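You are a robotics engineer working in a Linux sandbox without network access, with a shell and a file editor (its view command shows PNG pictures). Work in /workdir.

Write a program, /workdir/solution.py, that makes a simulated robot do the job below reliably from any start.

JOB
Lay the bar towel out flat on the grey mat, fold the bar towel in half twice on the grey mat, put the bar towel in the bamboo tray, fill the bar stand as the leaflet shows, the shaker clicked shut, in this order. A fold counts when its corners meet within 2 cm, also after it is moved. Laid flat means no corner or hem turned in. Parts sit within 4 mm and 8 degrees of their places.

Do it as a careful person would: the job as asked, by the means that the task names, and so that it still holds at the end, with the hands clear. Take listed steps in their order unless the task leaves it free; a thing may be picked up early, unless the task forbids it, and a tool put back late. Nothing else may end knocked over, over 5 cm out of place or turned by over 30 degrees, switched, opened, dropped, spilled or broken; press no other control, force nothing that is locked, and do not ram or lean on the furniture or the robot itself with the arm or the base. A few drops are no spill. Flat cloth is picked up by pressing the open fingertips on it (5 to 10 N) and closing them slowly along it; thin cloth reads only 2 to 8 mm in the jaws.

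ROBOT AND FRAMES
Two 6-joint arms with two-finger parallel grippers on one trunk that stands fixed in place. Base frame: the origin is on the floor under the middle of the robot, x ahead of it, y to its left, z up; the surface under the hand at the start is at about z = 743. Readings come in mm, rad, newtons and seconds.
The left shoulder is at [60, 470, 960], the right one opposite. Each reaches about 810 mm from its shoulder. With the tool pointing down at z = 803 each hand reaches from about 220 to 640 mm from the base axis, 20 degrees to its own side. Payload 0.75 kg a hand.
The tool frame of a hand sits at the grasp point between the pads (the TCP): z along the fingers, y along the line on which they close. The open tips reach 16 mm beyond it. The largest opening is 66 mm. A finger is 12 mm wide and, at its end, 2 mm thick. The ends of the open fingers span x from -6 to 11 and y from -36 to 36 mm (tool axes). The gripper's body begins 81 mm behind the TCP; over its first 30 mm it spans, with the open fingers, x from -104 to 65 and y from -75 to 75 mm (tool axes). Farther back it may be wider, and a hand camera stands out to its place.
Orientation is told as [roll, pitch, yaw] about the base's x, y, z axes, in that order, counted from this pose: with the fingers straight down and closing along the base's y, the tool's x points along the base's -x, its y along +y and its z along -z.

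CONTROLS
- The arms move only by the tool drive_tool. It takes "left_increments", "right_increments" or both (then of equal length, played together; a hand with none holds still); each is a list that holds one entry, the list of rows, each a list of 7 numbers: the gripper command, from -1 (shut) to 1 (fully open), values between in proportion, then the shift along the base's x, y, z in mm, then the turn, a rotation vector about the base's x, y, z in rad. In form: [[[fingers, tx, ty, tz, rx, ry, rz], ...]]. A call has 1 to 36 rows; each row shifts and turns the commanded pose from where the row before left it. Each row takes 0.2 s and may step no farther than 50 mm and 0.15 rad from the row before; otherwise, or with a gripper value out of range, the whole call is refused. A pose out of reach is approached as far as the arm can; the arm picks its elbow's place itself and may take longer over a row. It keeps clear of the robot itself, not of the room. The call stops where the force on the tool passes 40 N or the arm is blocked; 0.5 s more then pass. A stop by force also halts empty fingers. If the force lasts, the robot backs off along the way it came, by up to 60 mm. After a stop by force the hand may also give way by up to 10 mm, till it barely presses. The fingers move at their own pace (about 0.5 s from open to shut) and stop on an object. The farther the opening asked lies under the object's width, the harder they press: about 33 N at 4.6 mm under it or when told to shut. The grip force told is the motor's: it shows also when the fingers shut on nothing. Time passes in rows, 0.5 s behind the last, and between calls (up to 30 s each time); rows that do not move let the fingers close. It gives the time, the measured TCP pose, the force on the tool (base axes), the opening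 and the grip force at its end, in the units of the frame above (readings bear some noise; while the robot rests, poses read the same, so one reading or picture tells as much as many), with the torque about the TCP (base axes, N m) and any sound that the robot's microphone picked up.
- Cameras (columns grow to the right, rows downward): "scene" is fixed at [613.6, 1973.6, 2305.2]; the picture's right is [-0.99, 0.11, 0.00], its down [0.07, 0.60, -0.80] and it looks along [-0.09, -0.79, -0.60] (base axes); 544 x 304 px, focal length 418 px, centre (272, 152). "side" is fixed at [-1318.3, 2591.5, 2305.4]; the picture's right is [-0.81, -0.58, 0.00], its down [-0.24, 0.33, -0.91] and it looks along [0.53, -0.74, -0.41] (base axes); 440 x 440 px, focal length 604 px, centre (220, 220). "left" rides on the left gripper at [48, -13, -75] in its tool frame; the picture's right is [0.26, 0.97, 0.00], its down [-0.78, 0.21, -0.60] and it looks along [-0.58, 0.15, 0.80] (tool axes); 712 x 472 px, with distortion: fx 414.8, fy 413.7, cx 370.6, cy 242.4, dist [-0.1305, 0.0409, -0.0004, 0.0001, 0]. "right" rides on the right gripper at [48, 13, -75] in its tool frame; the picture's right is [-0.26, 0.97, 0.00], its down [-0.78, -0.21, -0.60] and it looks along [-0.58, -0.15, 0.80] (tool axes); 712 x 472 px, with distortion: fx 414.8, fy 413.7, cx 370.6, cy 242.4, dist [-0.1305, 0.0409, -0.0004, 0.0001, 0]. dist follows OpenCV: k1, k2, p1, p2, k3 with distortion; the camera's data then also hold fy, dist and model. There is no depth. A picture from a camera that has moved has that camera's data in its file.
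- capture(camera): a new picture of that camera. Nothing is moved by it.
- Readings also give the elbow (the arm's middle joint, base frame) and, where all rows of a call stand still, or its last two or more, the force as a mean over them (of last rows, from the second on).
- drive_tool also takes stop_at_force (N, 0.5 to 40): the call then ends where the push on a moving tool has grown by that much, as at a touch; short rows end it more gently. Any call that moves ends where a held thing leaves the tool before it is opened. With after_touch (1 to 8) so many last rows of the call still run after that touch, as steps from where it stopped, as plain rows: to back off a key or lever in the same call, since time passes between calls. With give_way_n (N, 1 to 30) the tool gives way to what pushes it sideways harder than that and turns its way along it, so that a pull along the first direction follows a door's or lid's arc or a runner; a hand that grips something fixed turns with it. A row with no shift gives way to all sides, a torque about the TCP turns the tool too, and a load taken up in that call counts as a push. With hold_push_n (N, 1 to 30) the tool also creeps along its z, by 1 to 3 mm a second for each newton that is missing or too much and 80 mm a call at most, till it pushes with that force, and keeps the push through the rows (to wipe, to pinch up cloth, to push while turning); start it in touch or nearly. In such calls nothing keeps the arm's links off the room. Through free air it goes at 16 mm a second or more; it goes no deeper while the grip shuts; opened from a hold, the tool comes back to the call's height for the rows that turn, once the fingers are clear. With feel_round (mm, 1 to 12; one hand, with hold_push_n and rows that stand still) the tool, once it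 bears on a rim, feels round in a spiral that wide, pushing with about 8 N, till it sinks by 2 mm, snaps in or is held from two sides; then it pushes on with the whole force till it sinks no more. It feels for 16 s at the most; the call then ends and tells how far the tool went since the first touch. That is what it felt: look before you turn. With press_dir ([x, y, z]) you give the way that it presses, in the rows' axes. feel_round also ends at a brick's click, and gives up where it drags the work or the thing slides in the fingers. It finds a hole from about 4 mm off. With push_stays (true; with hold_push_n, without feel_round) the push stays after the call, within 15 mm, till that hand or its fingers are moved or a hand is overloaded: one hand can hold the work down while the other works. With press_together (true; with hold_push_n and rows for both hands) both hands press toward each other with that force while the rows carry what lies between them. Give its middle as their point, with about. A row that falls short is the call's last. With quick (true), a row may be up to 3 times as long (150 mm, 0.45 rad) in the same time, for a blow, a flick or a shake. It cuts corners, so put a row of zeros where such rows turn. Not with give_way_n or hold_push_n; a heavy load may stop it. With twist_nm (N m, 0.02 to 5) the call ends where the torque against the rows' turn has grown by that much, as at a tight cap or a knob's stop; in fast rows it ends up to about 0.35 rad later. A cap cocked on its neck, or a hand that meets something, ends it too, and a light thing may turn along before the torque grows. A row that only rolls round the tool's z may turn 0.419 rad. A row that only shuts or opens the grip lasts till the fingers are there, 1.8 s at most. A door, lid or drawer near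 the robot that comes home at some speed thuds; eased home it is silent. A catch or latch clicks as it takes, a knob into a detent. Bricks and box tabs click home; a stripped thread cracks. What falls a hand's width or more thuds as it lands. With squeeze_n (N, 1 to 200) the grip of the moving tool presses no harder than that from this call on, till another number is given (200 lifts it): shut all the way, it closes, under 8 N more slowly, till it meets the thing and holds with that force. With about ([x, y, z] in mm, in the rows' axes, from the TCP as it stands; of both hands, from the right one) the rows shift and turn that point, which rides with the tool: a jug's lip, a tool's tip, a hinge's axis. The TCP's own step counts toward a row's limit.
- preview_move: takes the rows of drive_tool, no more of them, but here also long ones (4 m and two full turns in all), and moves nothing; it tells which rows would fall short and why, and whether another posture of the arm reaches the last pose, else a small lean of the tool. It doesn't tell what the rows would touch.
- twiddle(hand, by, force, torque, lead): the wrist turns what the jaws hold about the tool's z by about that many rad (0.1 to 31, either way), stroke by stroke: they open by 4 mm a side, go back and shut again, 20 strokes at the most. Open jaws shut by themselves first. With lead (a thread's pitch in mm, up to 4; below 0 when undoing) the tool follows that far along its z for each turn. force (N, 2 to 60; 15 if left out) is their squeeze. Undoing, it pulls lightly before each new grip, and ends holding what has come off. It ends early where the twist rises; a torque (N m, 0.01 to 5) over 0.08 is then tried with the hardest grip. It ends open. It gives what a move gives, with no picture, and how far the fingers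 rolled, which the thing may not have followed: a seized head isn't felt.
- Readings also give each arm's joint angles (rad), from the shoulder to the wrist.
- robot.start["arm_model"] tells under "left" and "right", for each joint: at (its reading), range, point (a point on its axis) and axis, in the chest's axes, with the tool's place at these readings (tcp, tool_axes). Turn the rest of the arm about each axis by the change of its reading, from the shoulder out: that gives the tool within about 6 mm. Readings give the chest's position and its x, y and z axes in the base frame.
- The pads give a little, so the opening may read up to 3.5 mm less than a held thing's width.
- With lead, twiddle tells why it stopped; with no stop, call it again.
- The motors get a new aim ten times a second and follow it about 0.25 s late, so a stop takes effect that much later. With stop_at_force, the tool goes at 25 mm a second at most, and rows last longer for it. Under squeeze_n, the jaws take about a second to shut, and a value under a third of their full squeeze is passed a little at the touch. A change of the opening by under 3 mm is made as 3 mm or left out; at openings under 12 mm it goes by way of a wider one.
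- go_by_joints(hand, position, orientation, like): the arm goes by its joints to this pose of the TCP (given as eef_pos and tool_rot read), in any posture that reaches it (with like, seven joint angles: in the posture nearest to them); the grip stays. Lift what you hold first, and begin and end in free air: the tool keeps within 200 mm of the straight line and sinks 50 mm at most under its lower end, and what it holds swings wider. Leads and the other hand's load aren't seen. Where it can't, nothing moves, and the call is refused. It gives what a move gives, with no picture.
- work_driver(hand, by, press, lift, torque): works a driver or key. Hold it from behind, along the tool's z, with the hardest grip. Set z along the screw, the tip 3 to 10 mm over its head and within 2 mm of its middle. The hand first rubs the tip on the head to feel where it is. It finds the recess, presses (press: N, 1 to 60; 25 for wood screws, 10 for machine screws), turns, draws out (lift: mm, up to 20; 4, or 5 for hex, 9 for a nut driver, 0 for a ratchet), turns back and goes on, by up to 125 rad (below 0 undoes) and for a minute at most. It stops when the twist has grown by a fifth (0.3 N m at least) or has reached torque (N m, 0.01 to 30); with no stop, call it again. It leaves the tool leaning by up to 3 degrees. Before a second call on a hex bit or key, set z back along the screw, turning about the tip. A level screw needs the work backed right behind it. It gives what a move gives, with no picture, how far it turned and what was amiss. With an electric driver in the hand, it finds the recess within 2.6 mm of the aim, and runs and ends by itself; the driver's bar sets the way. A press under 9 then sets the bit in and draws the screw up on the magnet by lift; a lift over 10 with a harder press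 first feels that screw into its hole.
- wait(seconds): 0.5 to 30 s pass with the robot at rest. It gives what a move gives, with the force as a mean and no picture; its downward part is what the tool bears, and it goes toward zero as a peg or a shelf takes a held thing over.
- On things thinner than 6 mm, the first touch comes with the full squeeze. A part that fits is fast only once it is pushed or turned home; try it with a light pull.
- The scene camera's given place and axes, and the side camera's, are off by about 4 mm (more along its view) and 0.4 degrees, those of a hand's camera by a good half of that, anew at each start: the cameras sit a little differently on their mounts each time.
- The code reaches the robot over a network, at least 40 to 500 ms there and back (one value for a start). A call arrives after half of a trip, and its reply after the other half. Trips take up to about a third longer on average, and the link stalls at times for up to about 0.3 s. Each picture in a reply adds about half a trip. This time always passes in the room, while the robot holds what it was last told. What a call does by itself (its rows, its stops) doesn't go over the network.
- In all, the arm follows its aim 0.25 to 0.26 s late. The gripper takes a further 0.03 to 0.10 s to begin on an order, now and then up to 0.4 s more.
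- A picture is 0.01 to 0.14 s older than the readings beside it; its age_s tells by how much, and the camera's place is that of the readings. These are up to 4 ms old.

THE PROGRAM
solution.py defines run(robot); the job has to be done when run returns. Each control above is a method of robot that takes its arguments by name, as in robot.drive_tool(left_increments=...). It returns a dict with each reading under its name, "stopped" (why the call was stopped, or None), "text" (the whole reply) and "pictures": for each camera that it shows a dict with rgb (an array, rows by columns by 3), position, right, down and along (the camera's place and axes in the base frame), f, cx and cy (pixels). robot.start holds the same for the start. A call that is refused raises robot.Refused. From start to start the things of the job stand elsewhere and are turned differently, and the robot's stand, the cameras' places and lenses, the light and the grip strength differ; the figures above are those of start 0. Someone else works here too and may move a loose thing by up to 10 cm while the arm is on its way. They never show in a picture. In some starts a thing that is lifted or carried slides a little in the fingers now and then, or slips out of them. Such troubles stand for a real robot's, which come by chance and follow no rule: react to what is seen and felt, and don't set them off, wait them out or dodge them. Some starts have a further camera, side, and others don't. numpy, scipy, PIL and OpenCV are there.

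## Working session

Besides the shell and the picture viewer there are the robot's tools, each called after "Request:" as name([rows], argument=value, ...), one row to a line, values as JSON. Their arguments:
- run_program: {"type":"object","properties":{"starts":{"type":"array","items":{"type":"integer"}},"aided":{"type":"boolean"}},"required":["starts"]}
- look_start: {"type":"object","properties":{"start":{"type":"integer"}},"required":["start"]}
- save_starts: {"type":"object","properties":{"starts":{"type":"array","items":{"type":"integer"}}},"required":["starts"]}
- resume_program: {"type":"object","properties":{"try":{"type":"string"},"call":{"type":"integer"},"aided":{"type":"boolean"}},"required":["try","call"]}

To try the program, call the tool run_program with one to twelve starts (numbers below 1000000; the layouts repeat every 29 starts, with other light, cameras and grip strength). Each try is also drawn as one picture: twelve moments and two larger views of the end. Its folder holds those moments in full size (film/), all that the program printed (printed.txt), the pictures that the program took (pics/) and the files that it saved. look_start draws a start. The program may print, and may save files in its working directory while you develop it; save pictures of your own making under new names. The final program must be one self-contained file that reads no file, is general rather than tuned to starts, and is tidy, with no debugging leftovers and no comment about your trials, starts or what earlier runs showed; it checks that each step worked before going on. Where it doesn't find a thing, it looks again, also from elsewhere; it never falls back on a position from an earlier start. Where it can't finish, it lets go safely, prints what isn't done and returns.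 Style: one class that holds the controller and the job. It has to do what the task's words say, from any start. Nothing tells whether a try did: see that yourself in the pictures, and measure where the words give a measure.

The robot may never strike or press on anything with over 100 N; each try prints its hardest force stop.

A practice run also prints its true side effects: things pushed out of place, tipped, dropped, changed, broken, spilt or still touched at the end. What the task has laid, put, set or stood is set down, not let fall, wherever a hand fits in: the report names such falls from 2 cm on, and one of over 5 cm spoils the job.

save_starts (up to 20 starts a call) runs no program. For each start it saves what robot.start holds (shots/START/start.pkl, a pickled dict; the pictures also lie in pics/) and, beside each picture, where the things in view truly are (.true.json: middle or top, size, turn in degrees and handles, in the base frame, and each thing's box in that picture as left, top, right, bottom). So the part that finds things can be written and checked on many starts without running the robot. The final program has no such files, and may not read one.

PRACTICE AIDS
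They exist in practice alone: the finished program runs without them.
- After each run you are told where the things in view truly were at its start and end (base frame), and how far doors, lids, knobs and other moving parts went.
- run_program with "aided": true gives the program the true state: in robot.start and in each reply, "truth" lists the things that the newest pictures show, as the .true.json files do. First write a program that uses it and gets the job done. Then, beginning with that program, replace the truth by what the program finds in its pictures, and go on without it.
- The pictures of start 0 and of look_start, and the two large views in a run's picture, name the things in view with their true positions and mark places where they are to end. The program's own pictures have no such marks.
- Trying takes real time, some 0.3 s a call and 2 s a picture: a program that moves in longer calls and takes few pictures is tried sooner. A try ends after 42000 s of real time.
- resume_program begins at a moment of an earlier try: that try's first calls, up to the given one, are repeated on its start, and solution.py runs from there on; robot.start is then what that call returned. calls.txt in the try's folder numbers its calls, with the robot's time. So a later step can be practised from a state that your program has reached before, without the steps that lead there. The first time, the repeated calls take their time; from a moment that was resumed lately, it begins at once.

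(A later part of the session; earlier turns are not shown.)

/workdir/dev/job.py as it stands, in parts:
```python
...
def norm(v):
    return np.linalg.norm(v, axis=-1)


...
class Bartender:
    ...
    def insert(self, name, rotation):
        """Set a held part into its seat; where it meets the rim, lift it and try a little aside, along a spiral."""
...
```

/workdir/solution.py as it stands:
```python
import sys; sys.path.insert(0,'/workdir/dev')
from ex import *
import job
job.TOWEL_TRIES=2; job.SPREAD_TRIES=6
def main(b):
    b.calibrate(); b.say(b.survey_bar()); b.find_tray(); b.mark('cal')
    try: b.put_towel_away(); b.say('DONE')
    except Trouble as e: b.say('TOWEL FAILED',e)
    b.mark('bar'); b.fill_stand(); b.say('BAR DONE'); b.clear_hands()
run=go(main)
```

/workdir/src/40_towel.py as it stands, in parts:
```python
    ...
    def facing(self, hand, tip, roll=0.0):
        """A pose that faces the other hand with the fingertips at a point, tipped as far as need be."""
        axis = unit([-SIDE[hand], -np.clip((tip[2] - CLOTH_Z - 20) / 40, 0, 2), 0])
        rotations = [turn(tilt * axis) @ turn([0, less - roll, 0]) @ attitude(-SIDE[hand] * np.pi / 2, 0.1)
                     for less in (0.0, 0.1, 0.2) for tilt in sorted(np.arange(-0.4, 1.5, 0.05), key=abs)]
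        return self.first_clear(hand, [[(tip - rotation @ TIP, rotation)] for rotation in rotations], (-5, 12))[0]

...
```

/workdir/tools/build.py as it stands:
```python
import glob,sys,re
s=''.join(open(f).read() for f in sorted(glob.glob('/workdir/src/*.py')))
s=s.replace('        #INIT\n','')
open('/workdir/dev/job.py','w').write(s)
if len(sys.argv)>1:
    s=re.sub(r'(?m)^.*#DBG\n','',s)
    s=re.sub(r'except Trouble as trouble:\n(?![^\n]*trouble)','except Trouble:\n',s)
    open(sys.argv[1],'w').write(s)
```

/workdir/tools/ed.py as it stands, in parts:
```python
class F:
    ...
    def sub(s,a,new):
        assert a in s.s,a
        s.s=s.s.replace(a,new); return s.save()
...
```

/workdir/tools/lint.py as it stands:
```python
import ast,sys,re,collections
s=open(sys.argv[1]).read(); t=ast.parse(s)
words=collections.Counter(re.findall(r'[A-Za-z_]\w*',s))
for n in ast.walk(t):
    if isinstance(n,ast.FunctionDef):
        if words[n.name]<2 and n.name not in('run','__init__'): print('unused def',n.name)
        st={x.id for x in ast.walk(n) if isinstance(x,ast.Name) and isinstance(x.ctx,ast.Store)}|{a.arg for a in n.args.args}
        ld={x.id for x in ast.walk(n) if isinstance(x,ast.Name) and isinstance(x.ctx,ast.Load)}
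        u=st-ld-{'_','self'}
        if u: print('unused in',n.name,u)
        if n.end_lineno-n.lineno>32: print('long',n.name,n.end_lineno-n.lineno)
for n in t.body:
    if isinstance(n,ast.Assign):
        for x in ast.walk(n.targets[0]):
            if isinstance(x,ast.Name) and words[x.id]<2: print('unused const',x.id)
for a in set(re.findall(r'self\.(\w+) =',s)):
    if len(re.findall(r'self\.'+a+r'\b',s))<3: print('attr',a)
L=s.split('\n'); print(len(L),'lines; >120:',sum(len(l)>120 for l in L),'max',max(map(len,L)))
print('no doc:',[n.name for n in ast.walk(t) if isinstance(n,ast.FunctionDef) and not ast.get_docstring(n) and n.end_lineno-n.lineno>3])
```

Request:
run_program(starts=[52,81,110,139,57,86], aided=true)

```text
start 52: the program ran to its end; ended at 818 s after 458 calls; force stops 0; side effects: none; picture: runs/127_start52/film.png
truly, at the start (base frame, mm): bar towel middle [568.0, -402.0, 760.0], its own corners [[593.0, -457.0, 741.0], [676.0, -412.0, 755.0], [660.0, -382.0, 750.0], [489.0, -493.0, 741.0]], 22% lying open; grey mat top [356.0, -30.0, 743.0], turned -90.0 degrees; towel tray top [301.0, -419.0, 746.0], turned -92.0 degrees; bamboo bar stand middle [413.0, 334.0, 755.0], turned -97.0 degrees; gold shaker tin middle [220.0, 500.0, 790.0], turned -17.0 degrees; gold jigger middle [260.0, 338.0, 777.0], turned 36.0 degrees; small bitters bottle middle [206.0, 253.0, 785.0], turned -46.0 degrees; wooden muddler middle [310.0, 414.0, 802.0], turned -87.0 degrees; gold strainer dome middle [529.0, 311.0, 764.0], turned -112.0 degrees; gold shaker cap middle [276.0, 215.0, 751.0], turned 121.0 degrees; bamboo tray middle [301.0, -419.0, 751.0], turned -92.0 degrees; leaflet middle [709.0, 295.0, 873.0], turned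 -89.0 degrees
truly, at the end (base frame, mm): bar towel middle [308.0, -424.0, 750.0], its own corners [[378.0, -336.0, 747.0], [374.0, -337.0, 749.0], [374.0, -340.0, 751.0], [373.0, -340.0, 753.0]], 26% lying open; grey mat top [356.0, -30.0, 743.0], turned -90.0 degrees; towel tray top [301.0, -419.0, 746.0], turned -92.0 degrees; bamboo bar stand middle [413.0, 334.0, 755.0], turned -97.0 degrees; gold shaker tin middle [423.0, 407.0, 798.0], turned -35.0 degrees; gold jigger middle [414.0, 342.0, 785.0], turned 156.0 degrees; small bitters bottle middle [408.0, 290.0, 793.0], turned -100.0 degrees; wooden muddler middle [402.0, 245.0, 810.0], turned -171.0 degrees; gold strainer dome middle [423.0, 407.0, 865.0], turned -108.0 degrees; gold shaker cap middle [423.0, 407.0, 887.0], turned -171.0 degrees; bamboo tray middle [301.0, -419.0, 751.0], turned -92.0 degrees; leaflet middle [709.0, 295.0, 873.0], turned -89.0 degrees

start 81: the program ran to its end; ended at 743 s after 422 calls; force stops 0; side effects: none; picture: runs/127_start81/film.png
truly, at the start (base frame, mm): bar towel middle [568.0, -402.0, 760.0], its own corners [[593.0, -457.0, 741.0], [676.0, -412.0, 755.0], [660.0, -382.0, 750.0], [489.0, -493.0, 741.0]], 22% lying open; grey mat top [356.0, -30.0, 743.0], turned -90.0 degrees; towel tray top [301.0, -419.0, 746.0], turned -92.0 degrees; bamboo bar stand middle [413.0, 334.0, 755.0], turned -97.0 degrees; gold shaker tin middle [220.0, 500.0, 790.0], turned -17.0 degrees; gold jigger middle [260.0, 338.0, 777.0], turned 36.0 degrees; small bitters bottle middle [206.0, 253.0, 785.0], turned -46.0 degrees; wooden muddler middle [310.0, 414.0, 802.0], turned -87.0 degrees; gold strainer dome middle [529.0, 311.0, 764.0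], turned -112.0 degrees; gold shaker cap middle [276.0, 215.0, 751.0], turned 121.0 degrees; bamboo tray middle [301.0, -419.0, 751.0], turned -92.0 degrees
truly, at the end (base frame, mm): bar towel middle [304.0, -412.0, 749.0], its own corners [[373.0, -324.0, 749.0], [372.0, -325.0, 747.0], [378.0, -338.0, 750.0], [373.0, -322.0, 750.0]], 27% lying open; grey mat top [356.0, -30.0, 743.0], turned -90.0 degrees; towel tray top [301.0, -419.0, 746.0], turned -92.0 degrees; bamboo bar stand middle [413.0, 334.0, 755.0], turned -97.0 degrees; gold shaker tin middle [423.0, 407.0, 798.0], turned -37.0 degrees; gold jigger middle [414.0, 342.0, 785.0], turned 156.0 degrees; small bitters bottle middle [408.0, 290.0, 793.0], turned -101.0 degrees; wooden muddler middle [401.0, 245.0, 810.0], turned -171.0 degrees; gold strainer dome middle [423.0, 407.0, 865.0], turned -106.0 degrees; gold shaker cap middle [423.0, 407.0, 887.0], turned -178.0 degrees; bamboo tray middle [301.0, -419.0, 751.0], turned -92.0 degrees; leaflet middle [709.0, 295.0, 873.0], turned -89.0 degrees

start 110: the program ran to its end; ended at 836 s after 447 calls; force stops 0; side effects: none; picture: runs/127_start110/film.png
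truly, at the start (base frame, mm): bar towel middle [568.0, -402.0, 760.0], its own corners [[593.0, -457.0, 741.0], [676.0, -412.0, 755.0], [660.0, -382.0, 750.0], [489.0, -493.0, 741.0]], 22% lying open; grey mat top [356.0, -30.0, 743.0], turned -90.0 degrees; towel tray top [301.0, -419.0, 746.0], turned -92.0 degrees; bamboo bar stand middle [413.0, 334.0, 755.0], turned -97.0 degrees; gold shaker tin middle [220.0, 500.0, 790.0], turned -17.0 degrees; gold jigger middle [260.0, 338.0, 777.0], turned 36.0 degrees; small bitters bottle middle [206.0, 253.0, 785.0], turned -46.0 degrees; wooden muddler middle [310.0, 414.0, 802.0], turned -87.0 degrees; gold strainer dome middle [529.0, 311.0, 764.0], turned -112.0 degrees; gold shaker cap middle [276.0, 215.0, 751.0], turned 121.0 degrees; bamboo tray middle [301.0, -419.0, 751.0], turned -92.0 degrees; leaflet middle [709.0, 295.0, 873.0], turned -89.0 degrees
truly, at the end (base frame, mm): bar towel middle [307.0, -429.0, 750.0], its own corners [[375.0, -341.0, 749.0], [374.0, -343.0, 747.0], [372.0, -343.0, 754.0], [375.0, -343.0, 750.0]], 26% lying open; grey mat top [356.0, -30.0, 743.0], turned -90.0 degrees; towel tray top [301.0, -419.0, 746.0], turned -92.0 degrees; bamboo bar stand middle [413.0, 332.0, 755.0], turned -97.0 degrees; gold shaker tin middle [424.0, 405.0, 798.0], turned -38.0 degrees; gold jigger middle [415.0, 340.0, 785.0], turned 150.0 degrees; small bitters bottle middle [408.0, 288.0, 793.0], turned -100.0 degrees; wooden muddler middle [401.0, 243.0, 810.0], turned -171.0 degrees; gold strainer dome middle [424.0, 405.0, 865.0], turned -107.0 degrees; gold shaker cap middle [424.0, 405.0, 887.0], turned -176.0 degrees; bamboo tray middle [301.0, -419.0, 751.0], turned -92.0 degrees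; leaflet middle [709.0, 295.0, 873.0], turned -89.0 degrees

start 139: the program ran to its end; ended at 716 s after 423 calls; force stops 0; side effects: none; picture: runs/127_start139/film.png
truly, at the start (base frame, mm): bar towel middle [568.0, -402.0, 760.0], its own corners [[593.0, -457.0, 741.0], [676.0, -412.0, 755.0], [660.0, -382.0, 750.0], [489.0, -493.0, 741.0]], 22% lying open; grey mat top [356.0, -30.0, 743.0], turned -90.0 degrees; towel tray top [301.0, -419.0, 746.0], turned -92.0 degrees; bamboo bar stand middle [413.0, 334.0, 755.0], turned -97.0 degrees; gold shaker tin middle [220.0, 500.0, 790.0], turned -17.0 degrees; gold jigger middle [260.0, 338.0, 777.0], turned 36.0 degrees; small bitters bottle middle [206.0, 253.0, 785.0], turned -46.0 degrees; wooden muddler middle [310.0, 414.0, 802.0], turned -87.0 degrees; gold strainer dome middle [529.0, 311.0, 764.0], turned -112.0 degrees; gold shaker cap middle [276.0, 215.0, 751.0], turned 121.0 degrees; bamboo tray middle [301.0, -419.0, 751.0], turned -92.0 degrees
truly, at the end (base frame, mm): bar towel middle [306.0, -422.0, 749.0], its own corners [[378.0, -334.0, 749.0], [377.0, -336.0, 747.0], [371.0, -336.0, 752.0], [371.0, -335.0, 750.0]], 26% lying open; grey mat top [356.0, -30.0, 743.0], turned -90.0 degrees; towel tray top [301.0, -419.0, 746.0], turned -92.0 degrees; bamboo bar stand middle [413.0, 334.0, 755.0], turned -97.0 degrees; gold shaker tin middle [423.0, 407.0, 798.0], turned -36.0 degrees; gold jigger middle [415.0, 342.0, 785.0], turned 156.0 degrees; small bitters bottle middle [408.0, 290.0, 793.0], turned -101.0 degrees; wooden muddler middle [402.0, 245.0, 810.0], turned -171.0 degrees; gold strainer dome middle [423.0, 407.0, 865.0], turned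 -112.0 degrees; gold shaker cap middle [423.0, 407.0, 887.0], turned -176.0 degrees; bamboo tray middle [301.0, -419.0, 751.0], turned -92.0 degrees; leaflet middle [709.0, 295.0, 873.0], turned -89.0 degrees

start 57: the program ran to its end; ended at 761 s after 454 calls; force stops 0; side effects: none; picture: runs/127_start57/film.png
truly, at the start (base frame, mm): bar towel middle [645.0, -415.0, 763.0], its own corners [[697.0, -470.0, 744.0], [743.0, -400.0, 741.0], [672.0, -352.0, 777.0], [599.0, -512.0, 741.0]], 19% lying open; grey mat top [456.0, -30.0, 743.0], turned -90.0 degrees; towel tray top [369.0, -432.0, 746.0], turned -90.0 degrees; bamboo bar stand middle [639.0, 357.0, 755.0], turned 101.0 degrees; gold shaker tin middle [515.0, 344.0, 790.0], turned -74.0 degrees; gold jigger middle [291.0, 331.0, 777.0], turned 54.0 degrees; small bitters bottle middle [341.0, 462.0, 785.0], turned 74.0 degrees; wooden muddler middle [410.0, 386.0, 802.0], turned -125.0 degrees; gold strainer dome middle [408.0, 265.0, 764.0], turned -71.0 degrees; gold shaker cap middle [332.0, 402.0, 751.0], turned 48.0 degrees; bamboo tray middle [369.0, -432.0, 751.0], turned -90.0 degrees
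truly, at the end (base frame, mm): bar towel middle [368.0, -441.0, 749.0], its own corners [[432.0, -350.0, 749.0], [432.0, -351.0, 747.0], [433.0, -356.0, 752.0], [433.0, -350.0, 750.0]], 25% lying open; grey mat top [456.0, -30.0, 743.0], turned -90.0 degrees; towel tray top [368.0, -436.0, 746.0], turned -90.0 degrees; bamboo bar stand middle [640.0, 357.0, 755.0], turned 102.0 degrees; gold shaker tin middle [655.0, 284.0, 798.0], turned -117.0 degrees; gold jigger middle [641.0, 349.0, 785.0], turned 23.0 degrees; small bitters bottle middle [631.0, 399.0, 793.0], turned 100.0 degrees; wooden muddler middle [622.0, 444.0, 810.0], turned -173.0 degrees; gold strainer dome middle [655.0, 284.0, 865.0], turned -99.0 degrees; gold shaker cap middle [655.0, 284.0, 887.0], turned -3.0 degrees; bamboo tray middle [368.0, -436.0, 751.0], turned -90.0 degrees

start 86: the program ran to its end; ended at 749 s after 459 calls; force stops 0; side effects: none; picture: runs/127_start86/film.png
truly, at the start (base frame, mm): bar towel middle [645.0, -415.0, 763.0], its own corners [[697.0, -470.0, 744.0], [743.0, -400.0, 741.0], [672.0, -352.0, 777.0], [599.0, -512.0, 741.0]], 19% lying open; grey mat top [456.0, -30.0, 743.0], turned -90.0 degrees; towel tray top [369.0, -432.0, 746.0], turned -90.0 degrees; bamboo bar stand middle [639.0, 357.0, 755.0], turned 101.0 degrees; gold shaker tin middle [515.0, 344.0, 790.0], turned -74.0 degrees; gold jigger middle [291.0, 331.0, 777.0], turned 54.0 degrees; small bitters bottle middle [341.0, 462.0, 785.0], turned 74.0 degrees; wooden muddler middle [410.0, 386.0, 802.0], turned -125.0 degrees; gold strainer dome middle [408.0, 265.0, 764.0], turned -71.0 degrees; gold shaker cap middle [332.0, 402.0, 751.0], turned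 48.0 degrees; bamboo tray middle [369.0, -432.0, 751.0], turned -90.0 degrees
truly, at the end (base frame, mm): bar towel middle [370.0, -440.0, 750.0], its own corners [[431.0, -349.0, 748.0], [430.0, -348.0, 747.0], [427.0, -352.0, 752.0], [424.0, -340.0, 748.0]], 26% lying open; grey mat top [456.0, -30.0, 743.0], turned -90.0 degrees; towel tray top [369.0, -436.0, 746.0], turned -90.0 degrees; bamboo bar stand middle [639.0, 357.0, 755.0], turned 101.0 degrees; gold shaker tin middle [654.0, 284.0, 798.0], turned -117.0 degrees; gold jigger middle [641.0, 348.0, 785.0], turned 23.0 degrees; small bitters bottle middle [630.0, 399.0, 793.0], turned 100.0 degrees; wooden muddler middle [622.0, 444.0, 810.0], turned -173.0 degrees; gold strainer dome middle [654.0, 284.0, 865.0], turned -100.0 degrees; gold shaker cap middle [654.0, 284.0, 887.0], turned -11.0 degrees; bamboo tray middle [369.0, -436.0, 751.0], turned -90.0 degrees
```

```bash
cd /workdir; python3 tools/build.py solution.py; cp solution.py fallback_127.py; rm -rf /tmp/src_127; cp -r src /tmp/src_127; python3 tools/ov.py 127 | cut -c1-420; python3 tools/layers.py '127_*'; grep -h "detour" runs/127_*/out.txt; grep -h "short\|itself" runs/127_*/moves.txt | cut -c1-330 | head -12; grep -h -A3 "MARK laid" runs/127_start{52,81,110,139}/out.txt | grep TRUE
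```

```text
110 72:A30 t399 W1 L 123:FLAT(0.98) 154:d375[1,2] 159:d366[1,1] 167:d5[0,1] 186:d3[2,0] DONE
    BAR DONE
139 72:A30 t404 W1 L 122:FLAT(0.99) 149:d377[1,2] 154:d365[2,3] 162:d7[6,0] 181:d7[6,1] DONE
    BAR DONE
52 72:A30 t395 W1 L L 154:FLAT(1.0) 183:d374[3,4] 188:d366[3,4] 196:d4[-4,5] 215:d6[3,2] DONE
    BAR DONE
57 70:A30 t389 W1 L 122:FLAT(0.99) 149:d374[1,4] 154:d364[1,3] 162:d5[-3,2] 181:d6[0,0] DONE
    BAR DONE
81 72:A30 t414 W1 L 122:FLAT(0.98) 150:d374[1,2] 155:d365[1,3] 163:d7[-2,2] 182:d16[-8,12] DONE
    BAR DONE
86 70:A30 t403 t390 W1 L 129:FLAT(1.0) 157:d374[1,3] 162:d367[0,4] 170:d13[-3,6] 189:d12[-4,6] DONE
    BAR DONE
27_110  sh  6  2 |  -3, -1  -2,  4  -3,  1 d 5 [0,1]  | g3.3   -1, -2   0, -2  -3, -2 z 5 d 3/ 7 [2,0]
27_139  sh  3  5 |  -1, -2  -7,  0  -7,  0 d 7 [6,0]  | g11.8  -1, -2  -7, -1  -7, -2 z 3 d 7/ 7 [6,1]
27_52   sh  0  7 |   2,  3   0,  1   0, -1 d 4 [-4,5] | g10.9   4,  1   0, -3  -1, -3 z 4 d 6/ 8 [3,2]
27_57   sh  4  2 |  -1,  0   1,  3   3, -2 d 5 [-3,2] | g8.5    0, -1   1,  0   1, -6 z 3 d 6/ 7 [0,0]
27_81   sh  5  3 |  -2,  1   0,  7   0,  2 d 7 [-2,2] | g10.7  -1, -1   0,  2   6,-14 z 1 d16/16 [-8,12]
27_86   sh  2 -1 |  -1,  4  -4, 13  -2,  5 d13 [-3,6] | g3.1   -1,  1  -7,  9  -4, -3 z 4 d12/13 [-4,6]
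[-1.   0.5 -1.   3.5 -1.   0.5 -0.9 -1.  -0.  -0.6 -1.9 -3. ]
[0.7 3.  2.2 4.4 2.2 2.2 0.1 1.5 0.9 2.8 3.7 1.3]
[260] detour -2.99 10.84 [480.  239.1 740. ]
[276] detour -2.99 10.83 [460.  239.6 740. ]
[114]    TRUE [[139, 153, 1], [-137, 150, 2], [-133, -192, 31], [117, -220, 1]] 0.96 774.0 
[146]    TRUE [[-126, 169, 1], [137, 175, 1], [142, -198, 1], [-132, -199, 6]] 1.0 755.0 
[114]    TRUE [[137, 181, 1], [-130, 171, 4], [-121, -200, 1], [148, -194, 1]] 0.98 757.0 
[115]    TRUE [[141, 164, 1], [-136, 160, 2], [-137, -209, 7], [137, -210, 1]] 0.98 750.0 
[114]    TRUE [[136, 181, 1], [-135, 164, 3], [-125, -204, 1], [148, -195, 1]] 0.99 754.0 
```

```bash
cd /workdir && echo "bar runs: $(grep -l 'heldtin' runs/{08[1-9],09*,1*}_start*/out.txt 2>/dev/null | wc -l)"; for f in $(grep -l 'heldtin' runs/{08[1-9],09*,1*}_start*/out.txt 2>/dev/null); do sed -n '/MARK bar/,$p' $f | grep "Trouble" | cut -c1-110 | sed "s|^|${f:5:12} |" | head -3; done
```

```text
bar runs: 76
081_start67/ [542] Trouble: the fingers missed the dome None [441.  387.4 791.7]
081_start70/ [550] Trouble: the fingers missed the tin None [482.  308.7 839.8]
090_start100 [310] Trouble: the fingers missed the dome None [405.5 315.4 792.3]
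090_start100 [449] Trouble: the cap did not go into its place None [319.1 329.7 773.8]
090_start100 [559] Trouble: the cap did not go into its place None [323.7 305.  765.5]
090_start103 [368] Trouble: the fingers missed the dome None [301.4 319.9 791.8]
090_start103 [392] Trouble: the fingers missed the dome None [306.1 319.7 791.6]
090_start103 [416] Trouble: the fingers missed the dome None [303.6 320.7 790.7]
090_start87/ [477] Trouble: the jigger did not go into its place None [359.6 263.6 810.3]
090_start90/ [443] Trouble: the fingers missed the cap None [544.6 307.7 762. ]
090_start91/ [200] Trouble: the tin slipped or was stopped on its way stopped in row 5 (left hand): the held thing left the
090_start96/ [199] Trouble: the fingers missed the tin None [490.  481.  838.6]
090_start99/ [238] Trouble: the fingers missed the tin None [484.  308.4 840.6]
092_start117 [363] Trouble: the bottle slipped or was stopped on its way stopped in row 5 (left hand): the held thing left 
092_start117 [397] Trouble: the bottle slipped or was stopped on its way stopped in row 5 (left hand): the held thing left 
092_start120 [249] Trouble: the left hand was stopped on its way down stopped in row 1 (left hand): the held thing left the
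092_start120 [394] Trouble: the bottle slipped or was stopped on its way stopped in row 5 (left hand): the held thing left 
092_start122 [395] Trouble: the fingers missed the cap None [481.6 283.9 761. ]
092_start124 [527] Trouble: the fingers missed the dome None [340.  471.7 793.6]
092_start124 [706] Trouble: the jigger did not go into its place None [300.2 275.8 811.4]
097_start129 [594] Trouble: the jigger did not go into its place None [264.2 229.1 811.5]
097_start131 [600] Trouble: the muddler cannot be found None [538.7 313.2 939.3]
097_start131 [619] Trouble: the muddler cannot be found None [ 378.3  165.6 1086.8]
097_start131 [634] Trouble: the muddler is not where it should be None [176.7 115.4 933.3]
097_start133 [214] Trouble: the tin slipped or was stopped on its way stopped in row 6 (left hand): the held thing left the
097_start135 [1007] Trouble: the fingers missed the dome None [425.9 254.7 792.5]
121_start221 [242] Trouble: the fingers missed the dome None [477.2 314.2 793.4]
121_start232 [379] Trouble: the jigger did not go into its place None [359.2 264.  809.5]
121_start235 [247] Trouble: the fingers missed the dome None [439.6 317.5 794.3]
124_start269 [336] Trouble: the fingers did not get down to the tin None [399.6 296.8 857.3]
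124_start275 [821] Trouble: the fingers missed the tin None [346.5 477.9 841.4]
124_start278 [240] Trouble: the fingers missed the dome None [383.9 496.1 791.7]
```

```bash
cd /workdir && python3 - <<'E'
import sys; sys.path.insert(0,'tools')
from ed import F
F('40_towel.py').sub('''"""A pose that faces the other hand with the fingertips at a point, tipped as far as need be."""''','''"""A pose that faces the other hand with the fingertips at a point, tipped as far as reach and room require."""''')
E
python3 tools/build.py solution.py; python3 tools/lint.py solution.py; cp solution.py fallback_128.py; cat > tools/chk.py <<'E'
import sys,numpy as np
for a in sys.stdin.read().strip().split('\n'):
    s,c=a.split(' ',1); t=np.array(eval(c),float); D=lambda k:np.linalg.norm(t[:,None,:k]-t[None,:,:k],axis=-1).max()
    print(s,'%.0f/%.0f'%(D(2),D(3)))
E
```

```text
long fit_arms 33
long fit_edges 36
attr dice
2031 lines; >120: 0 max 120
no doc: ['__init__', 'read_arm', 'place_view', 'arm_angles', 'adopt', 'misses', 'merit', 'merit']
```

Request:
run_program(starts=[307,308,309,310,311,312,313,314,315,316,317,318])

```text
start 307: the program ran to its end; ended at 1210 s after 570 calls; force stops 0; side effects: none; picture: runs/128_start307/film.png
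truly, at the start (base frame, mm): bar towel middle [609.0, -342.0, 760.0], its own corners [[611.0, -411.0, 742.0], [710.0, -365.0, 766.0], [672.0, -256.0, 741.0], [541.0, -413.0, 741.0]], 20% lying open; grey mat top [406.0, -30.0, 743.0], turned -90.0 degrees; towel tray top [338.0, -458.0, 746.0], turned -87.0 degrees; bamboo bar stand middle [532.0, 350.0, 755.0], turned -72.0 degrees; gold shaker tin middle [287.0, 490.0, 790.0], turned 93.0 degrees; gold jigger middle [262.0, 321.0, 777.0], turned -91.0 degrees; small bitters bottle middle [359.0, 367.0, 785.0], turned -136.0 degrees; wooden muddler middle [225.0, 385.0, 802.0], turned -88.0 degrees; gold strainer dome middle [379.0, 497.0, 764.0], turned -46.0 degrees; gold shaker cap middle [394.0, 255.0, 751.0], turned 43.0 degrees; bamboo tray middle [338.0, -458.0, 751.0], turned -87.0 degrees
truly, at the end (base frame, mm): bar towel middle [339.0, -461.0, 750.0], its own corners [[389.0, -364.0, 749.0], [390.0, -363.0, 747.0], [392.0, -368.0, 751.0], [386.0, -356.0, 749.0]], 26% lying open; grey mat top [406.0, -30.0, 743.0], turned -90.0 degrees; towel tray top [338.0, -458.0, 746.0], turned -87.0 degrees; bamboo bar stand middle [532.0, 350.0, 755.0], turned -72.0 degrees; gold shaker tin middle [511.0, 421.0, 798.0], turned 81.0 degrees; gold jigger middle [530.0, 359.0, 785.0], turned 53.0 degrees; small bitters bottle middle [310.0, 401.0, 756.0], turned -125.0 degrees; wooden muddler middle [225.0, 385.0, 802.0], turned -88.0 degrees; gold strainer dome middle [511.0, 421.0, 865.0], turned -59.0 degrees; gold shaker cap middle [511.0, 421.0, 887.0], turned 70.0 degrees; bamboo tray middle [338.0, -458.0, 751.0], turned -87.0 degrees
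Not done: the bar stand is not filled, because the bottle cannot be found.

start 308: the program ran to its end; ended at 844 s after 435 calls; force stops 0; side effects: none; picture: runs/128_start308/film.png
truly, at the start (base frame, mm): bar towel middle [682.0, -431.0, 765.0], its own corners [[706.0, -460.0, 741.0], [779.0, -420.0, 741.0], [739.0, -387.0, 744.0], [640.0, -530.0, 741.0]], 19% lying open; grey mat top [456.0, -30.0, 743.0], turned -90.0 degrees; towel tray top [381.0, -436.0, 746.0], turned -94.0 degrees; bamboo bar stand middle [605.0, 379.0, 755.0], turned -107.0 degrees; gold shaker tin middle [408.0, 406.0, 790.0], turned 114.0 degrees; gold jigger middle [378.0, 308.0, 777.0], turned -118.0 degrees; small bitters bottle middle [387.0, 232.0, 785.0], turned 80.0 degrees; wooden muddler middle [298.0, 314.0, 802.0], turned -79.0 degrees; gold strainer dome middle [477.0, 312.0, 764.0], turned 25.0 degrees; gold shaker cap middle [290.0, 464.0, 751.0], turned 160.0 degrees; bamboo tray middle [381.0, -436.0, 751.0], turned -94.0 degrees
truly, at the end (base frame, mm): bar towel middle [381.0, -436.0, 749.0], its own corners [[451.0, -352.0, 748.0], [450.0, -351.0, 747.0], [457.0, -358.0, 751.0], [455.0, -353.0, 749.0]], 27% lying open; grey mat top [456.0, -30.0, 743.0], turned -90.0 degrees; towel tray top [381.0, -436.0, 746.0], turned -94.0 degrees; bamboo bar stand middle [605.0, 379.0, 755.0], turned -107.0 degrees; gold shaker tin middle [628.0, 450.0, 798.0], turned 125.0 degrees; gold jigger middle [608.0, 387.0, 785.0], turned 1.0 degrees; small bitters bottle middle [593.0, 338.0, 793.0], turned -100.0 degrees; wooden muddler middle [580.0, 293.0, 810.0], turned -140.0 degrees; gold strainer dome middle [628.0, 450.0, 865.0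], turned 39.0 degrees; gold shaker cap middle [628.0, 450.0, 887.0], turned 164.0 degrees; bamboo tray middle [381.0, -436.0, 751.0], turned -94.0 degrees

start 309: the program ran to its end; ended at 773 s after 418 calls; force stops 0; side effects: none; picture: runs/128_start309/film.png
truly, at the start (base frame, mm): bar towel middle [646.0, -349.0, 764.0], its own corners [[657.0, -407.0, 744.0], [748.0, -371.0, 746.0], [688.0, -294.0, 768.0], [567.0, -416.0, 741.0]], 17% lying open; grey mat top [456.0, -30.0, 743.0], turned -90.0 degrees; towel tray top [398.0, -415.0, 746.0], turned -88.0 degrees; bamboo bar stand middle [569.0, 314.0, 755.0], turned 117.0 degrees; gold shaker tin middle [406.0, 412.0, 790.0], turned 36.0 degrees; gold jigger middle [331.0, 254.0, 777.0], turned 169.0 degrees; small bitters bottle middle [531.0, 510.0, 785.0], turned -176.0 degrees; wooden muddler middle [314.0, 373.0, 802.0], turned -67.0 degrees; gold strainer dome middle [424.0, 258.0, 764.0], turned -106.0 degrees; gold shaker cap middle [333.0, 317.0, 751.0], turned -151.0 degrees; bamboo tray middle [398.0, -415.0, 751.0], turned -88.0 degrees
truly, at the end (base frame, mm): bar towel middle [404.0, -417.0, 749.0], its own corners [[471.0, -330.0, 748.0], [469.0, -333.0, 747.0], [474.0, -332.0, 751.0], [473.0, -327.0, 750.0]], 25% lying open; grey mat top [456.0, -30.0, 743.0], turned -90.0 degrees; towel tray top [398.0, -415.0, 746.0], turned -88.0 degrees; bamboo bar stand middle [570.0, 313.0, 755.0], turned 117.0 degrees; gold shaker tin middle [605.0, 248.0, 798.0], turned 24.0 degrees; gold jigger middle [575.0, 306.0, 785.0], turned 154.0 degrees; small bitters bottle middle [549.0, 352.0, 793.0], turned 116.0 degrees; wooden muddler middle [530.0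, 392.0, 810.0], turned -103.0 degrees; gold strainer dome middle [605.0, 248.0, 865.0], turned -113.0 degrees; gold shaker cap middle [605.0, 248.0, 887.0], turned 112.0 degrees; bamboo tray middle [398.0, -415.0, 751.0], turned -88.0 degrees

start 310: the program ran to its end; ended at 804 s after 430 calls; force stops 0; side effects: none; picture: runs/128_start310/film.png
truly, at the start (base frame, mm): bar towel middle [630.0, -371.0, 761.0], its own corners [[670.0, -429.0, 742.0], [727.0, -360.0, 743.0], [671.0, -287.0, 741.0], [605.0, -482.0, 741.0]], 22% lying open; grey mat top [406.0, 20.0, 743.0], turned -90.0 degrees; towel tray top [348.0, -400.0, 746.0], turned -93.0 degrees; bamboo bar stand middle [522.0, 415.0, 755.0], turned -106.0 degrees; gold shaker tin middle [298.0, 554.0, 790.0], turned 94.0 degrees; gold jigger middle [344.0, 344.0, 777.0], turned -56.0 degrees; small bitters bottle middle [280.0, 350.0, 785.0], turned 176.0 degrees; wooden muddler middle [255.0, 420.0, 802.0], turned -92.0 degrees; gold strainer dome middle [382.0, 464.0, 764.0], turned 152.0 degrees; gold shaker cap middle [418.0, 376.0, 751.0], turned -2.0 degrees; leaflet middle [734.0, 347.0, 873.0], turned -97.0 degrees; bamboo tray middle [348.0, -400.0, 751.0], turned -93.0 degrees
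truly, at the end (base frame, mm): bar towel middle [350.0, -405.0, 749.0], its own corners [[409.0, -317.0, 748.0], [409.0, -318.0, 747.0], [414.0, -314.0, 752.0], [416.0, -313.0, 748.0]], 27% lying open; grey mat top [406.0, 20.0, 743.0], turned -90.0 degrees; bamboo bar stand middle [522.0, 415.0, 755.0], turned -106.0 degrees; gold shaker tin middle [542.0, 487.0, 798.0], turned 77.0 degrees; gold jigger middle [524.0, 423.0, 785.0], turned 36.0 degrees; small bitters bottle middle [510.0, 374.0, 793.0], turned -103.0 degrees; wooden muddler middle [497.0, 329.0, 810.0], turned -175.0 degrees; gold strainer dome middle [542.0, 487.0, 865.0], turned 151.0 degrees; gold shaker cap middle [542.0, 487.0, 887.0], turned 7.0 degrees; bamboo tray middle [348.0, -409.0, 751.0], turned -92.0 degrees; leaflet middle [734.0, 347.0, 873.0], turned -97.0 degrees

start 311: the program ran to its end; ended at 1530 s after 655 calls; force stops 0; side effects: none; picture: runs/128_start311/film.png
truly, at the start (base frame, mm): bar towel middle [638.0, -422.0, 758.0], its own corners [[634.0, -499.0, 741.0], [728.0, -485.0, 761.0], [714.0, -353.0, 741.0], [564.0, -474.0, 741.0]], 21% lying open; grey mat top [406.0, -80.0, 743.0], turned -90.0 degrees; towel tray top [344.0, -462.0, 746.0], turned -92.0 degrees; bamboo bar stand middle [552.0, 329.0, 755.0], turned -89.0 degrees; gold shaker tin middle [356.0, 273.0, 790.0], turned -148.0 degrees; gold jigger middle [251.0, 228.0, 777.0], turned 20.0 degrees; small bitters bottle middle [445.0, 259.0, 785.0], turned 85.0 degrees; wooden muddler middle [259.0, 347.0, 802.0], turned -128.0 degrees; gold strainer dome middle [299.0, 441.0, 764.0], turned 76.0 degrees; gold shaker cap middle [449.0, 440.0, 751.0], turned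 -168.0 degrees; bamboo tray middle [344.0, -462.0, 751.0], turned -92.0 degrees
truly, at the end (base frame, mm): bar towel middle [348.0, -466.0, 750.0], its own corners [[407.0, -377.0, 751.0], [411.0, -379.0, 750.0], [408.0, -372.0, 749.0], [408.0, -373.0, 747.0]], 26% lying open; grey mat top [406.0, -80.0, 743.0], turned -90.0 degrees; towel tray top [343.0, -466.0, 746.0], turned -92.0 degrees; bamboo bar stand middle [552.0, 329.0, 755.0], turned -89.0 degrees; gold shaker tin middle [552.0, 403.0, 798.0], turned -117.0 degrees; gold jigger middle [553.0, 337.0, 785.0], turned 164.0 degrees; small bitters bottle middle [553.0, 284.0, 793.0], turned -89.0 degrees; wooden muddler middle [554.0, 240.0, 810.0], turned 172.0 degrees; gold strainer dome middle [552.0, 403.0, 865.0], turned 52.0 degrees; gold shaker cap middle [552.0, 403.0, 887.0], turned 160.0 degrees; bamboo tray middle [343.0, -466.0, 751.0], turned -92.0 degrees

start 312: the program ran to its end; ended at 892 s after 437 calls; force stops 0; side effects: none; picture: runs/128_start312/film.png
truly, at the start (base frame, mm): bar towel middle [631.0, -414.0, 764.0], its own corners [[668.0, -466.0, 752.0], [713.0, -377.0, 744.0], [644.0, -353.0, 767.0], [596.0, -511.0, 741.0]], 19% lying open; grey mat top [406.0, -30.0, 743.0], turned -90.0 degrees; towel tray top [341.0, -419.0, 746.0], turned -84.0 degrees; bamboo bar stand middle [494.0, 427.0, 755.0], turned -121.0 degrees; gold shaker tin middle [333.0, 460.0, 790.0], turned 7.0 degrees; gold jigger middle [297.0, 233.0, 777.0], turned -41.0 degrees; small bitters bottle middle [241.0, 493.0, 785.0], turned 174.0 degrees; wooden muddler middle [255.0, 415.0, 802.0], turned -86.0 degrees; gold strainer dome middle [304.0, 326.0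, 764.0], turned 112.0 degrees; gold shaker cap middle [391.0, 257.0, 751.0], turned -77.0 degrees
truly, at the end (base frame, mm): bar towel middle [344.0, -418.0, 749.0], its own corners [[404.0, -327.0, 748.0], [403.0, -327.0, 747.0], [406.0, -333.0, 756.0], [401.0, -319.0, 750.0]], 26% lying open; grey mat top [406.0, -30.0, 743.0], turned -90.0 degrees; towel tray top [340.0, -420.0, 746.0], turned -84.0 degrees; bamboo bar stand middle [494.0, 427.0, 755.0], turned -121.0 degrees; gold shaker tin middle [532.0, 490.0, 798.0], turned 9.0 degrees; gold jigger middle [497.0, 434.0, 785.0], turned 59.0 degrees; small bitters bottle middle [472.0, 390.0, 793.0], turned -121.0 degrees; wooden muddler middle [449.0, 351.0, 810.0], turned -13.0 degrees; gold strainer dome middle [532.0, 490.0, 865.0], turned 124.0 degrees; gold shaker cap middle [532.0, 490.0, 887.0], turned -12.0 degrees; bamboo tray middle [340.0, -420.0, 751.0], turned -84.0 degrees; leaflet middle [719.0, 276.0, 873.0], turned -93.0 degrees

start 313: the program ran to its end; ended at 837 s after 465 calls; force stops 0; side effects: none; picture: runs/128_start313/film.png
truly, at the start (base frame, mm): bar towel middle [568.0, -402.0, 760.0], its own corners [[593.0, -457.0, 741.0], [676.0, -412.0, 755.0], [660.0, -382.0, 750.0], [489.0, -493.0, 741.0]], 22% lying open; grey mat top [356.0, -30.0, 743.0], turned -90.0 degrees; towel tray top [301.0, -419.0, 746.0], turned -92.0 degrees; bamboo bar stand middle [413.0, 334.0, 755.0], turned -97.0 degrees; gold shaker tin middle [220.0, 500.0, 790.0], turned -17.0 degrees; gold jigger middle [260.0, 338.0, 777.0], turned 36.0 degrees; small bitters bottle middle [206.0, 253.0, 785.0], turned -46.0 degrees; wooden muddler middle [310.0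, 414.0, 802.0], turned -87.0 degrees; gold strainer dome middle [529.0, 311.0, 764.0], turned -112.0 degrees; gold shaker cap middle [276.0, 215.0, 751.0], turned 121.0 degrees; bamboo tray middle [301.0, -419.0, 751.0], turned -92.0 degrees; leaflet middle [709.0, 295.0, 873.0], turned -89.0 degrees
truly, at the end (base frame, mm): bar towel middle [299.0, -420.0, 750.0], its own corners [[360.0, -330.0, 749.0], [360.0, -330.0, 747.0], [362.0, -331.0, 752.0], [362.0, -328.0, 750.0]], 27% lying open; grey mat top [356.0, -30.0, 743.0], turned -90.0 degrees; towel tray top [301.0, -419.0, 746.0], turned -92.0 degrees; bamboo bar stand middle [413.0, 334.0, 755.0], turned -97.0 degrees; gold shaker tin middle [423.0, 407.0, 798.0], turned -44.0 degrees; gold jigger middle [415.0, 342.0, 785.0], turned 150.0 degrees; small bitters bottle middle [407.0, 290.0, 793.0], turned -101.0 degrees; wooden muddler middle [401.0, 245.0, 810.0], turned -165.0 degrees; gold strainer dome middle [423.0, 407.0, 865.0], turned -107.0 degrees; gold shaker cap middle [423.0, 407.0, 887.0], turned -173.0 degrees; bamboo tray middle [301.0, -419.0, 751.0], turned -92.0 degrees; leaflet middle [709.0, 295.0, 873.0], turned -89.0 degrees

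start 314: the program ran to its end; ended at 733 s after 446 calls; force stops 0; side effects: none; picture: runs/128_start314/film.png
truly, at the start (base frame, mm): bar towel middle [634.0, -328.0, 759.0], its own corners [[637.0, -403.0, 741.0], [741.0, -377.0, 753.0], [743.0, -311.0, 741.0], [525.0, -392.0, 741.0]], 22% lying open; grey mat top [456.0, -30.0, 743.0], turned -90.0 degrees; towel tray top [397.0, -408.0, 746.0], turned -88.0 degrees; bamboo bar stand middle [548.0, 391.0, 755.0], turned 86.0 degrees; gold shaker tin middle [387.0, 311.0, 790.0], turned -27.0 degrees; gold jigger middle [293.0, 257.0, 777.0], turned -65.0 degrees; small bitters bottle middle [402.0, 473.0, 785.0], turned 133.0 degrees; wooden muddler middle [350.0, 413.0, 802.0], turned -71.0 degrees; gold strainer dome middle [386.0, 224.0, 764.0], turned -6.0 degrees; gold shaker cap middle [618.0, 236.0, 751.0], turned -26.0 degrees; bamboo tray middle [397.0, -408.0, 751.0], turned -88.0 degrees
truly, at the end (base frame, mm): bar towel middle [394.0, -405.0, 750.0], its own corners [[441.0, -304.0, 748.0], [439.0, -308.0, 747.0], [447.0, -313.0, 751.0], [437.0, -300.0, 749.0]], 27% lying open; grey mat top [456.0, -30.0, 743.0], turned -90.0 degrees; towel tray top [397.0, -408.0, 746.0], turned -88.0 degrees; bamboo bar stand middle [548.0, 391.0, 755.0], turned 86.0 degrees; gold shaker tin middle [545.0, 317.0, 798.0], turned -23.0 degrees; gold jigger middle [548.0, 383.0, 785.0], turned -120.0 degrees; small bitters bottle middle [551.0, 434.0, 793.0], turned 84.0 degrees; wooden muddler middle [554.0, 480.0, 810.0], turned 19.0 degrees; gold strainer dome middle [545.0, 317.0, 865.0], turned 12.0 degrees; gold shaker cap middle [545.0, 317.0, 887.0], turned -87.0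 degrees; bamboo tray middle [397.0, -408.0, 751.0], turned -88.0 degrees

start 315: the program ran to its end; ended at 817 s after 463 calls; force stops 0; side effects: none; picture: runs/128_start315/film.png
truly, at the start (base frame, mm): bar towel middle [639.0, -472.0, 761.0], its own corners [[679.0, -528.0, 741.0], [739.0, -476.0, 741.0], [736.0, -483.0, 783.0], [557.0, -556.0, 741.0]], 22% lying open; grey mat top [456.0, -30.0, 743.0], turned -90.0 degrees; towel tray top [387.0, -461.0, 746.0], turned -96.0 degrees; bamboo bar stand middle [622.0, 312.0, 755.0], turned 100.0 degrees; gold shaker tin middle [319.0, 497.0, 790.0], turned 68.0 degrees; gold jigger middle [323.0, 312.0, 777.0], turned 29.0 degrees; small bitters bottle middle [398.0, 406.0, 785.0], turned 91.0 degrees; wooden muddler middle [474.0, 429.0, 802.0], turned -66.0 degrees; gold strainer dome middle [436.0, 327.0, 764.0], turned -121.0 degrees; gold shaker cap middle [316.0, 241.0, 751.0], turned 71.0 degrees; bamboo tray middle [387.0, -461.0, 751.0], turned -96.0 degrees
truly, at the end (base frame, mm): bar towel middle [391.0, -459.0, 749.0], its own corners [[461.0, -373.0, 748.0], [461.0, -374.0, 747.0], [464.0, -384.0, 752.0], [462.0, -371.0, 750.0]], 26% lying open; grey mat top [456.0, -30.0, 743.0], turned -90.0 degrees; towel tray top [387.0, -461.0, 746.0], turned -96.0 degrees; bamboo bar stand middle [621.0, 312.0, 755.0], turned 100.0 degrees; gold shaker tin middle [635.0, 238.0, 798.0], turned 36.0 degrees; gold jigger middle [623.0, 304.0, 785.0], turned 5.0 degrees; small bitters bottle middle [613.0, 355.0, 793.0], turned 100.0 degrees; wooden muddler middle [604.0, 399.0, 810.0], turned -138.0 degrees; gold strainer dome middle [635.0, 238.0, 865.0], turned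 171.0 degrees; gold shaker cap middle [635.0, 238.0, 887.0], turned 3.0 degrees; bamboo tray middle [387.0, -461.0, 751.0], turned -96.0 degrees

start 316: the program ran to its end; ended at 842 s after 465 calls; force stops 0; side effects: none; picture: runs/128_start316/film.png
truly, at the start (base frame, mm): bar towel middle [583.0, -332.0, 757.0], its own corners [[587.0, -361.0, 742.0], [672.0, -291.0, 741.0], [683.0, -330.0, 771.0], [513.0, -438.0, 741.0]], 24% lying open; grey mat top [406.0, 20.0, 743.0], turned -90.0 degrees; towel tray top [355.0, -390.0, 746.0], turned -89.0 degrees; bamboo bar stand middle [499.0, 367.0, 755.0], turned -88.0 degrees; gold shaker tin middle [595.0, 367.0, 790.0], turned 167.0 degrees; gold jigger middle [338.0, 327.0, 777.0], turned -5.0 degrees; small bitters bottle middle [266.0, 292.0, 785.0], turned 110.0 degrees; wooden muddler middle [271.0, 447.0, 802.0], turned -72.0 degrees; gold strainer dome middle [369.0, 509.0, 764.0], turned 104.0 degrees; gold shaker cap middle [242.0, 544.0, 751.0], turned 141.0 degrees; bamboo tray middle [355.0, -390.0, 751.0], turned -89.0 degrees
truly, at the end (base frame, mm): bar towel middle [359.0, -390.0, 749.0], its own corners [[421.0, -299.0, 749.0], [420.0, -300.0, 747.0], [426.0, -307.0, 751.0], [423.0, -295.0, 750.0]], 27% lying open; grey mat top [406.0, 20.0, 743.0], turned -90.0 degrees; towel tray top [355.0, -390.0, 746.0], turned -89.0 degrees; bamboo bar stand middle [497.0, 367.0, 755.0], turned -88.0 degrees; gold shaker tin middle [496.0, 442.0, 798.0], turned 173.0 degrees; gold jigger middle [497.0, 375.0, 785.0], turned 91.0 degrees; small bitters bottle middle [497.0, 324.0, 793.0], turned -89.0 degrees; wooden muddler middle [500.0, 278.0, 810.0],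 turned -145.0 degrees; gold strainer dome middle [496.0, 442.0, 865.0], turned 93.0 degrees; gold shaker cap middle [496.0, 442.0, 887.0], turned -25.0 degrees; bamboo tray middle [355.0, -390.0, 751.0], turned -89.0 degrees

start 317: the program ran to its end; ended at 674 s after 412 calls; force stops 0; side effects: none; picture: runs/128_start317/film.png
truly, at the start (base frame, mm): bar towel middle [675.0, -385.0, 763.0], its own corners [[684.0, -454.0, 741.0], [767.0, -410.0, 741.0], [673.0, -338.0, 749.0], [566.0, -418.0, 741.0]], 18% lying open; grey mat top [456.0, -30.0, 743.0], turned -90.0 degrees; towel tray top [388.0, -416.0, 746.0], turned -87.0 degrees; bamboo bar stand middle [588.0, 288.0, 755.0], turned 174.0 degrees; gold shaker tin middle [561.0, 410.0, 790.0], turned -69.0 degrees; gold jigger middle [268.0, 340.0, 777.0], turned -138.0 degrees; small bitters bottle middle [458.0, 463.0, 785.0], turned 46.0 degrees; wooden muddler middle [296.0, 410.0, 802.0], turned -82.0 degrees; gold strainer dome middle [363.0, 240.0, 764.0], turned -176.0 degrees; gold shaker cap middle [482.0, 381.0, 751.0], turned 90.0 degrees; bamboo tray middle [388.0, -416.0, 751.0], turned -87.0 degrees
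truly, at the end (base frame, mm): bar towel middle [386.0, -422.0, 749.0], its own corners [[446.0, -329.0, 749.0], [444.0, -332.0, 747.0], [443.0, -330.0, 751.0], [442.0, -325.0, 749.0]], 26% lying open; grey mat top [456.0, -30.0, 743.0], turned -90.0 degrees; towel tray top [388.0, -416.0, 746.0], turned -87.0 degrees; bamboo bar stand middle [588.0, 288.0, 755.0], turned 174.0 degrees; gold shaker tin middle [663.0, 280.0, 798.0], turned -81.0 degrees; gold jigger middle [597.0, 286.0, 785.0], turned 175.0 degrees; small bitters bottle middle [545.0, 293.0, 793.0], turned 174.0 degrees; wooden muddler middle [500.0, 296.0, 810.0], turned -82.0 degrees; gold strainer dome middle [663.0, 280.0, 865.0], turned -146.0 degrees; gold shaker cap middle [663.0, 280.0, 887.0], turned -32.0 degrees; bamboo tray middle [388.0, -416.0, 751.0], turned -87.0 degrees

start 318: the program ran to its end; ended at 756 s after 443 calls; force stops 0; side effects: none; picture: runs/128_start318/film.png
truly, at the start (base frame, mm): bar towel middle [645.0, -415.0, 763.0], its own corners [[697.0, -470.0, 744.0], [743.0, -400.0, 741.0], [672.0, -352.0, 777.0], [599.0, -512.0, 741.0]], 19% lying open; grey mat top [456.0, -30.0, 743.0], turned -90.0 degrees; towel tray top [369.0, -432.0, 746.0], turned -90.0 degrees; bamboo bar stand middle [639.0, 357.0, 755.0], turned 101.0 degrees; gold shaker tin middle [515.0, 344.0, 790.0], turned -74.0 degrees; gold jigger middle [291.0, 331.0, 777.0], turned 54.0 degrees; small bitters bottle middle [341.0, 462.0, 785.0], turned 74.0 degrees; wooden muddler middle [410.0, 386.0, 802.0], turned -125.0 degrees; gold strainer dome middle [408.0, 265.0, 764.0], turned -71.0 degrees; gold shaker cap middle [332.0, 402.0, 751.0], turned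 48.0 degrees; bamboo tray middle [369.0, -432.0, 751.0], turned -90.0 degrees
truly, at the end (base frame, mm): bar towel middle [369.0, -442.0, 750.0], its own corners [[428.0, -348.0, 748.0], [429.0, -350.0, 747.0], [428.0, -350.0, 754.0], [428.0, -349.0, 752.0]], 26% lying open; grey mat top [456.0, -30.0, 743.0], turned -90.0 degrees; towel tray top [368.0, -437.0, 746.0], turned -90.0 degrees; bamboo bar stand middle [639.0, 357.0, 755.0], turned 101.0 degrees; gold shaker tin middle [653.0, 283.0, 798.0], turned -116.0 degrees; gold jigger middle [639.0, 349.0, 785.0], turned 12.0 degrees; small bitters bottle middle [631.0, 399.0, 793.0], turned 100.0 degrees; wooden muddler middle [621.0, 444.0, 810.0], turned -167.0 degrees; gold strainer dome middle [653.0, 283.0, 865.0], turned -97.0 degrees; gold shaker cap middle [653.0, 283.0, 887.0], turned -9.0 degrees; bamboo tray middle [368.0, -437.0, 751.0], turned -90.0 degrees
```

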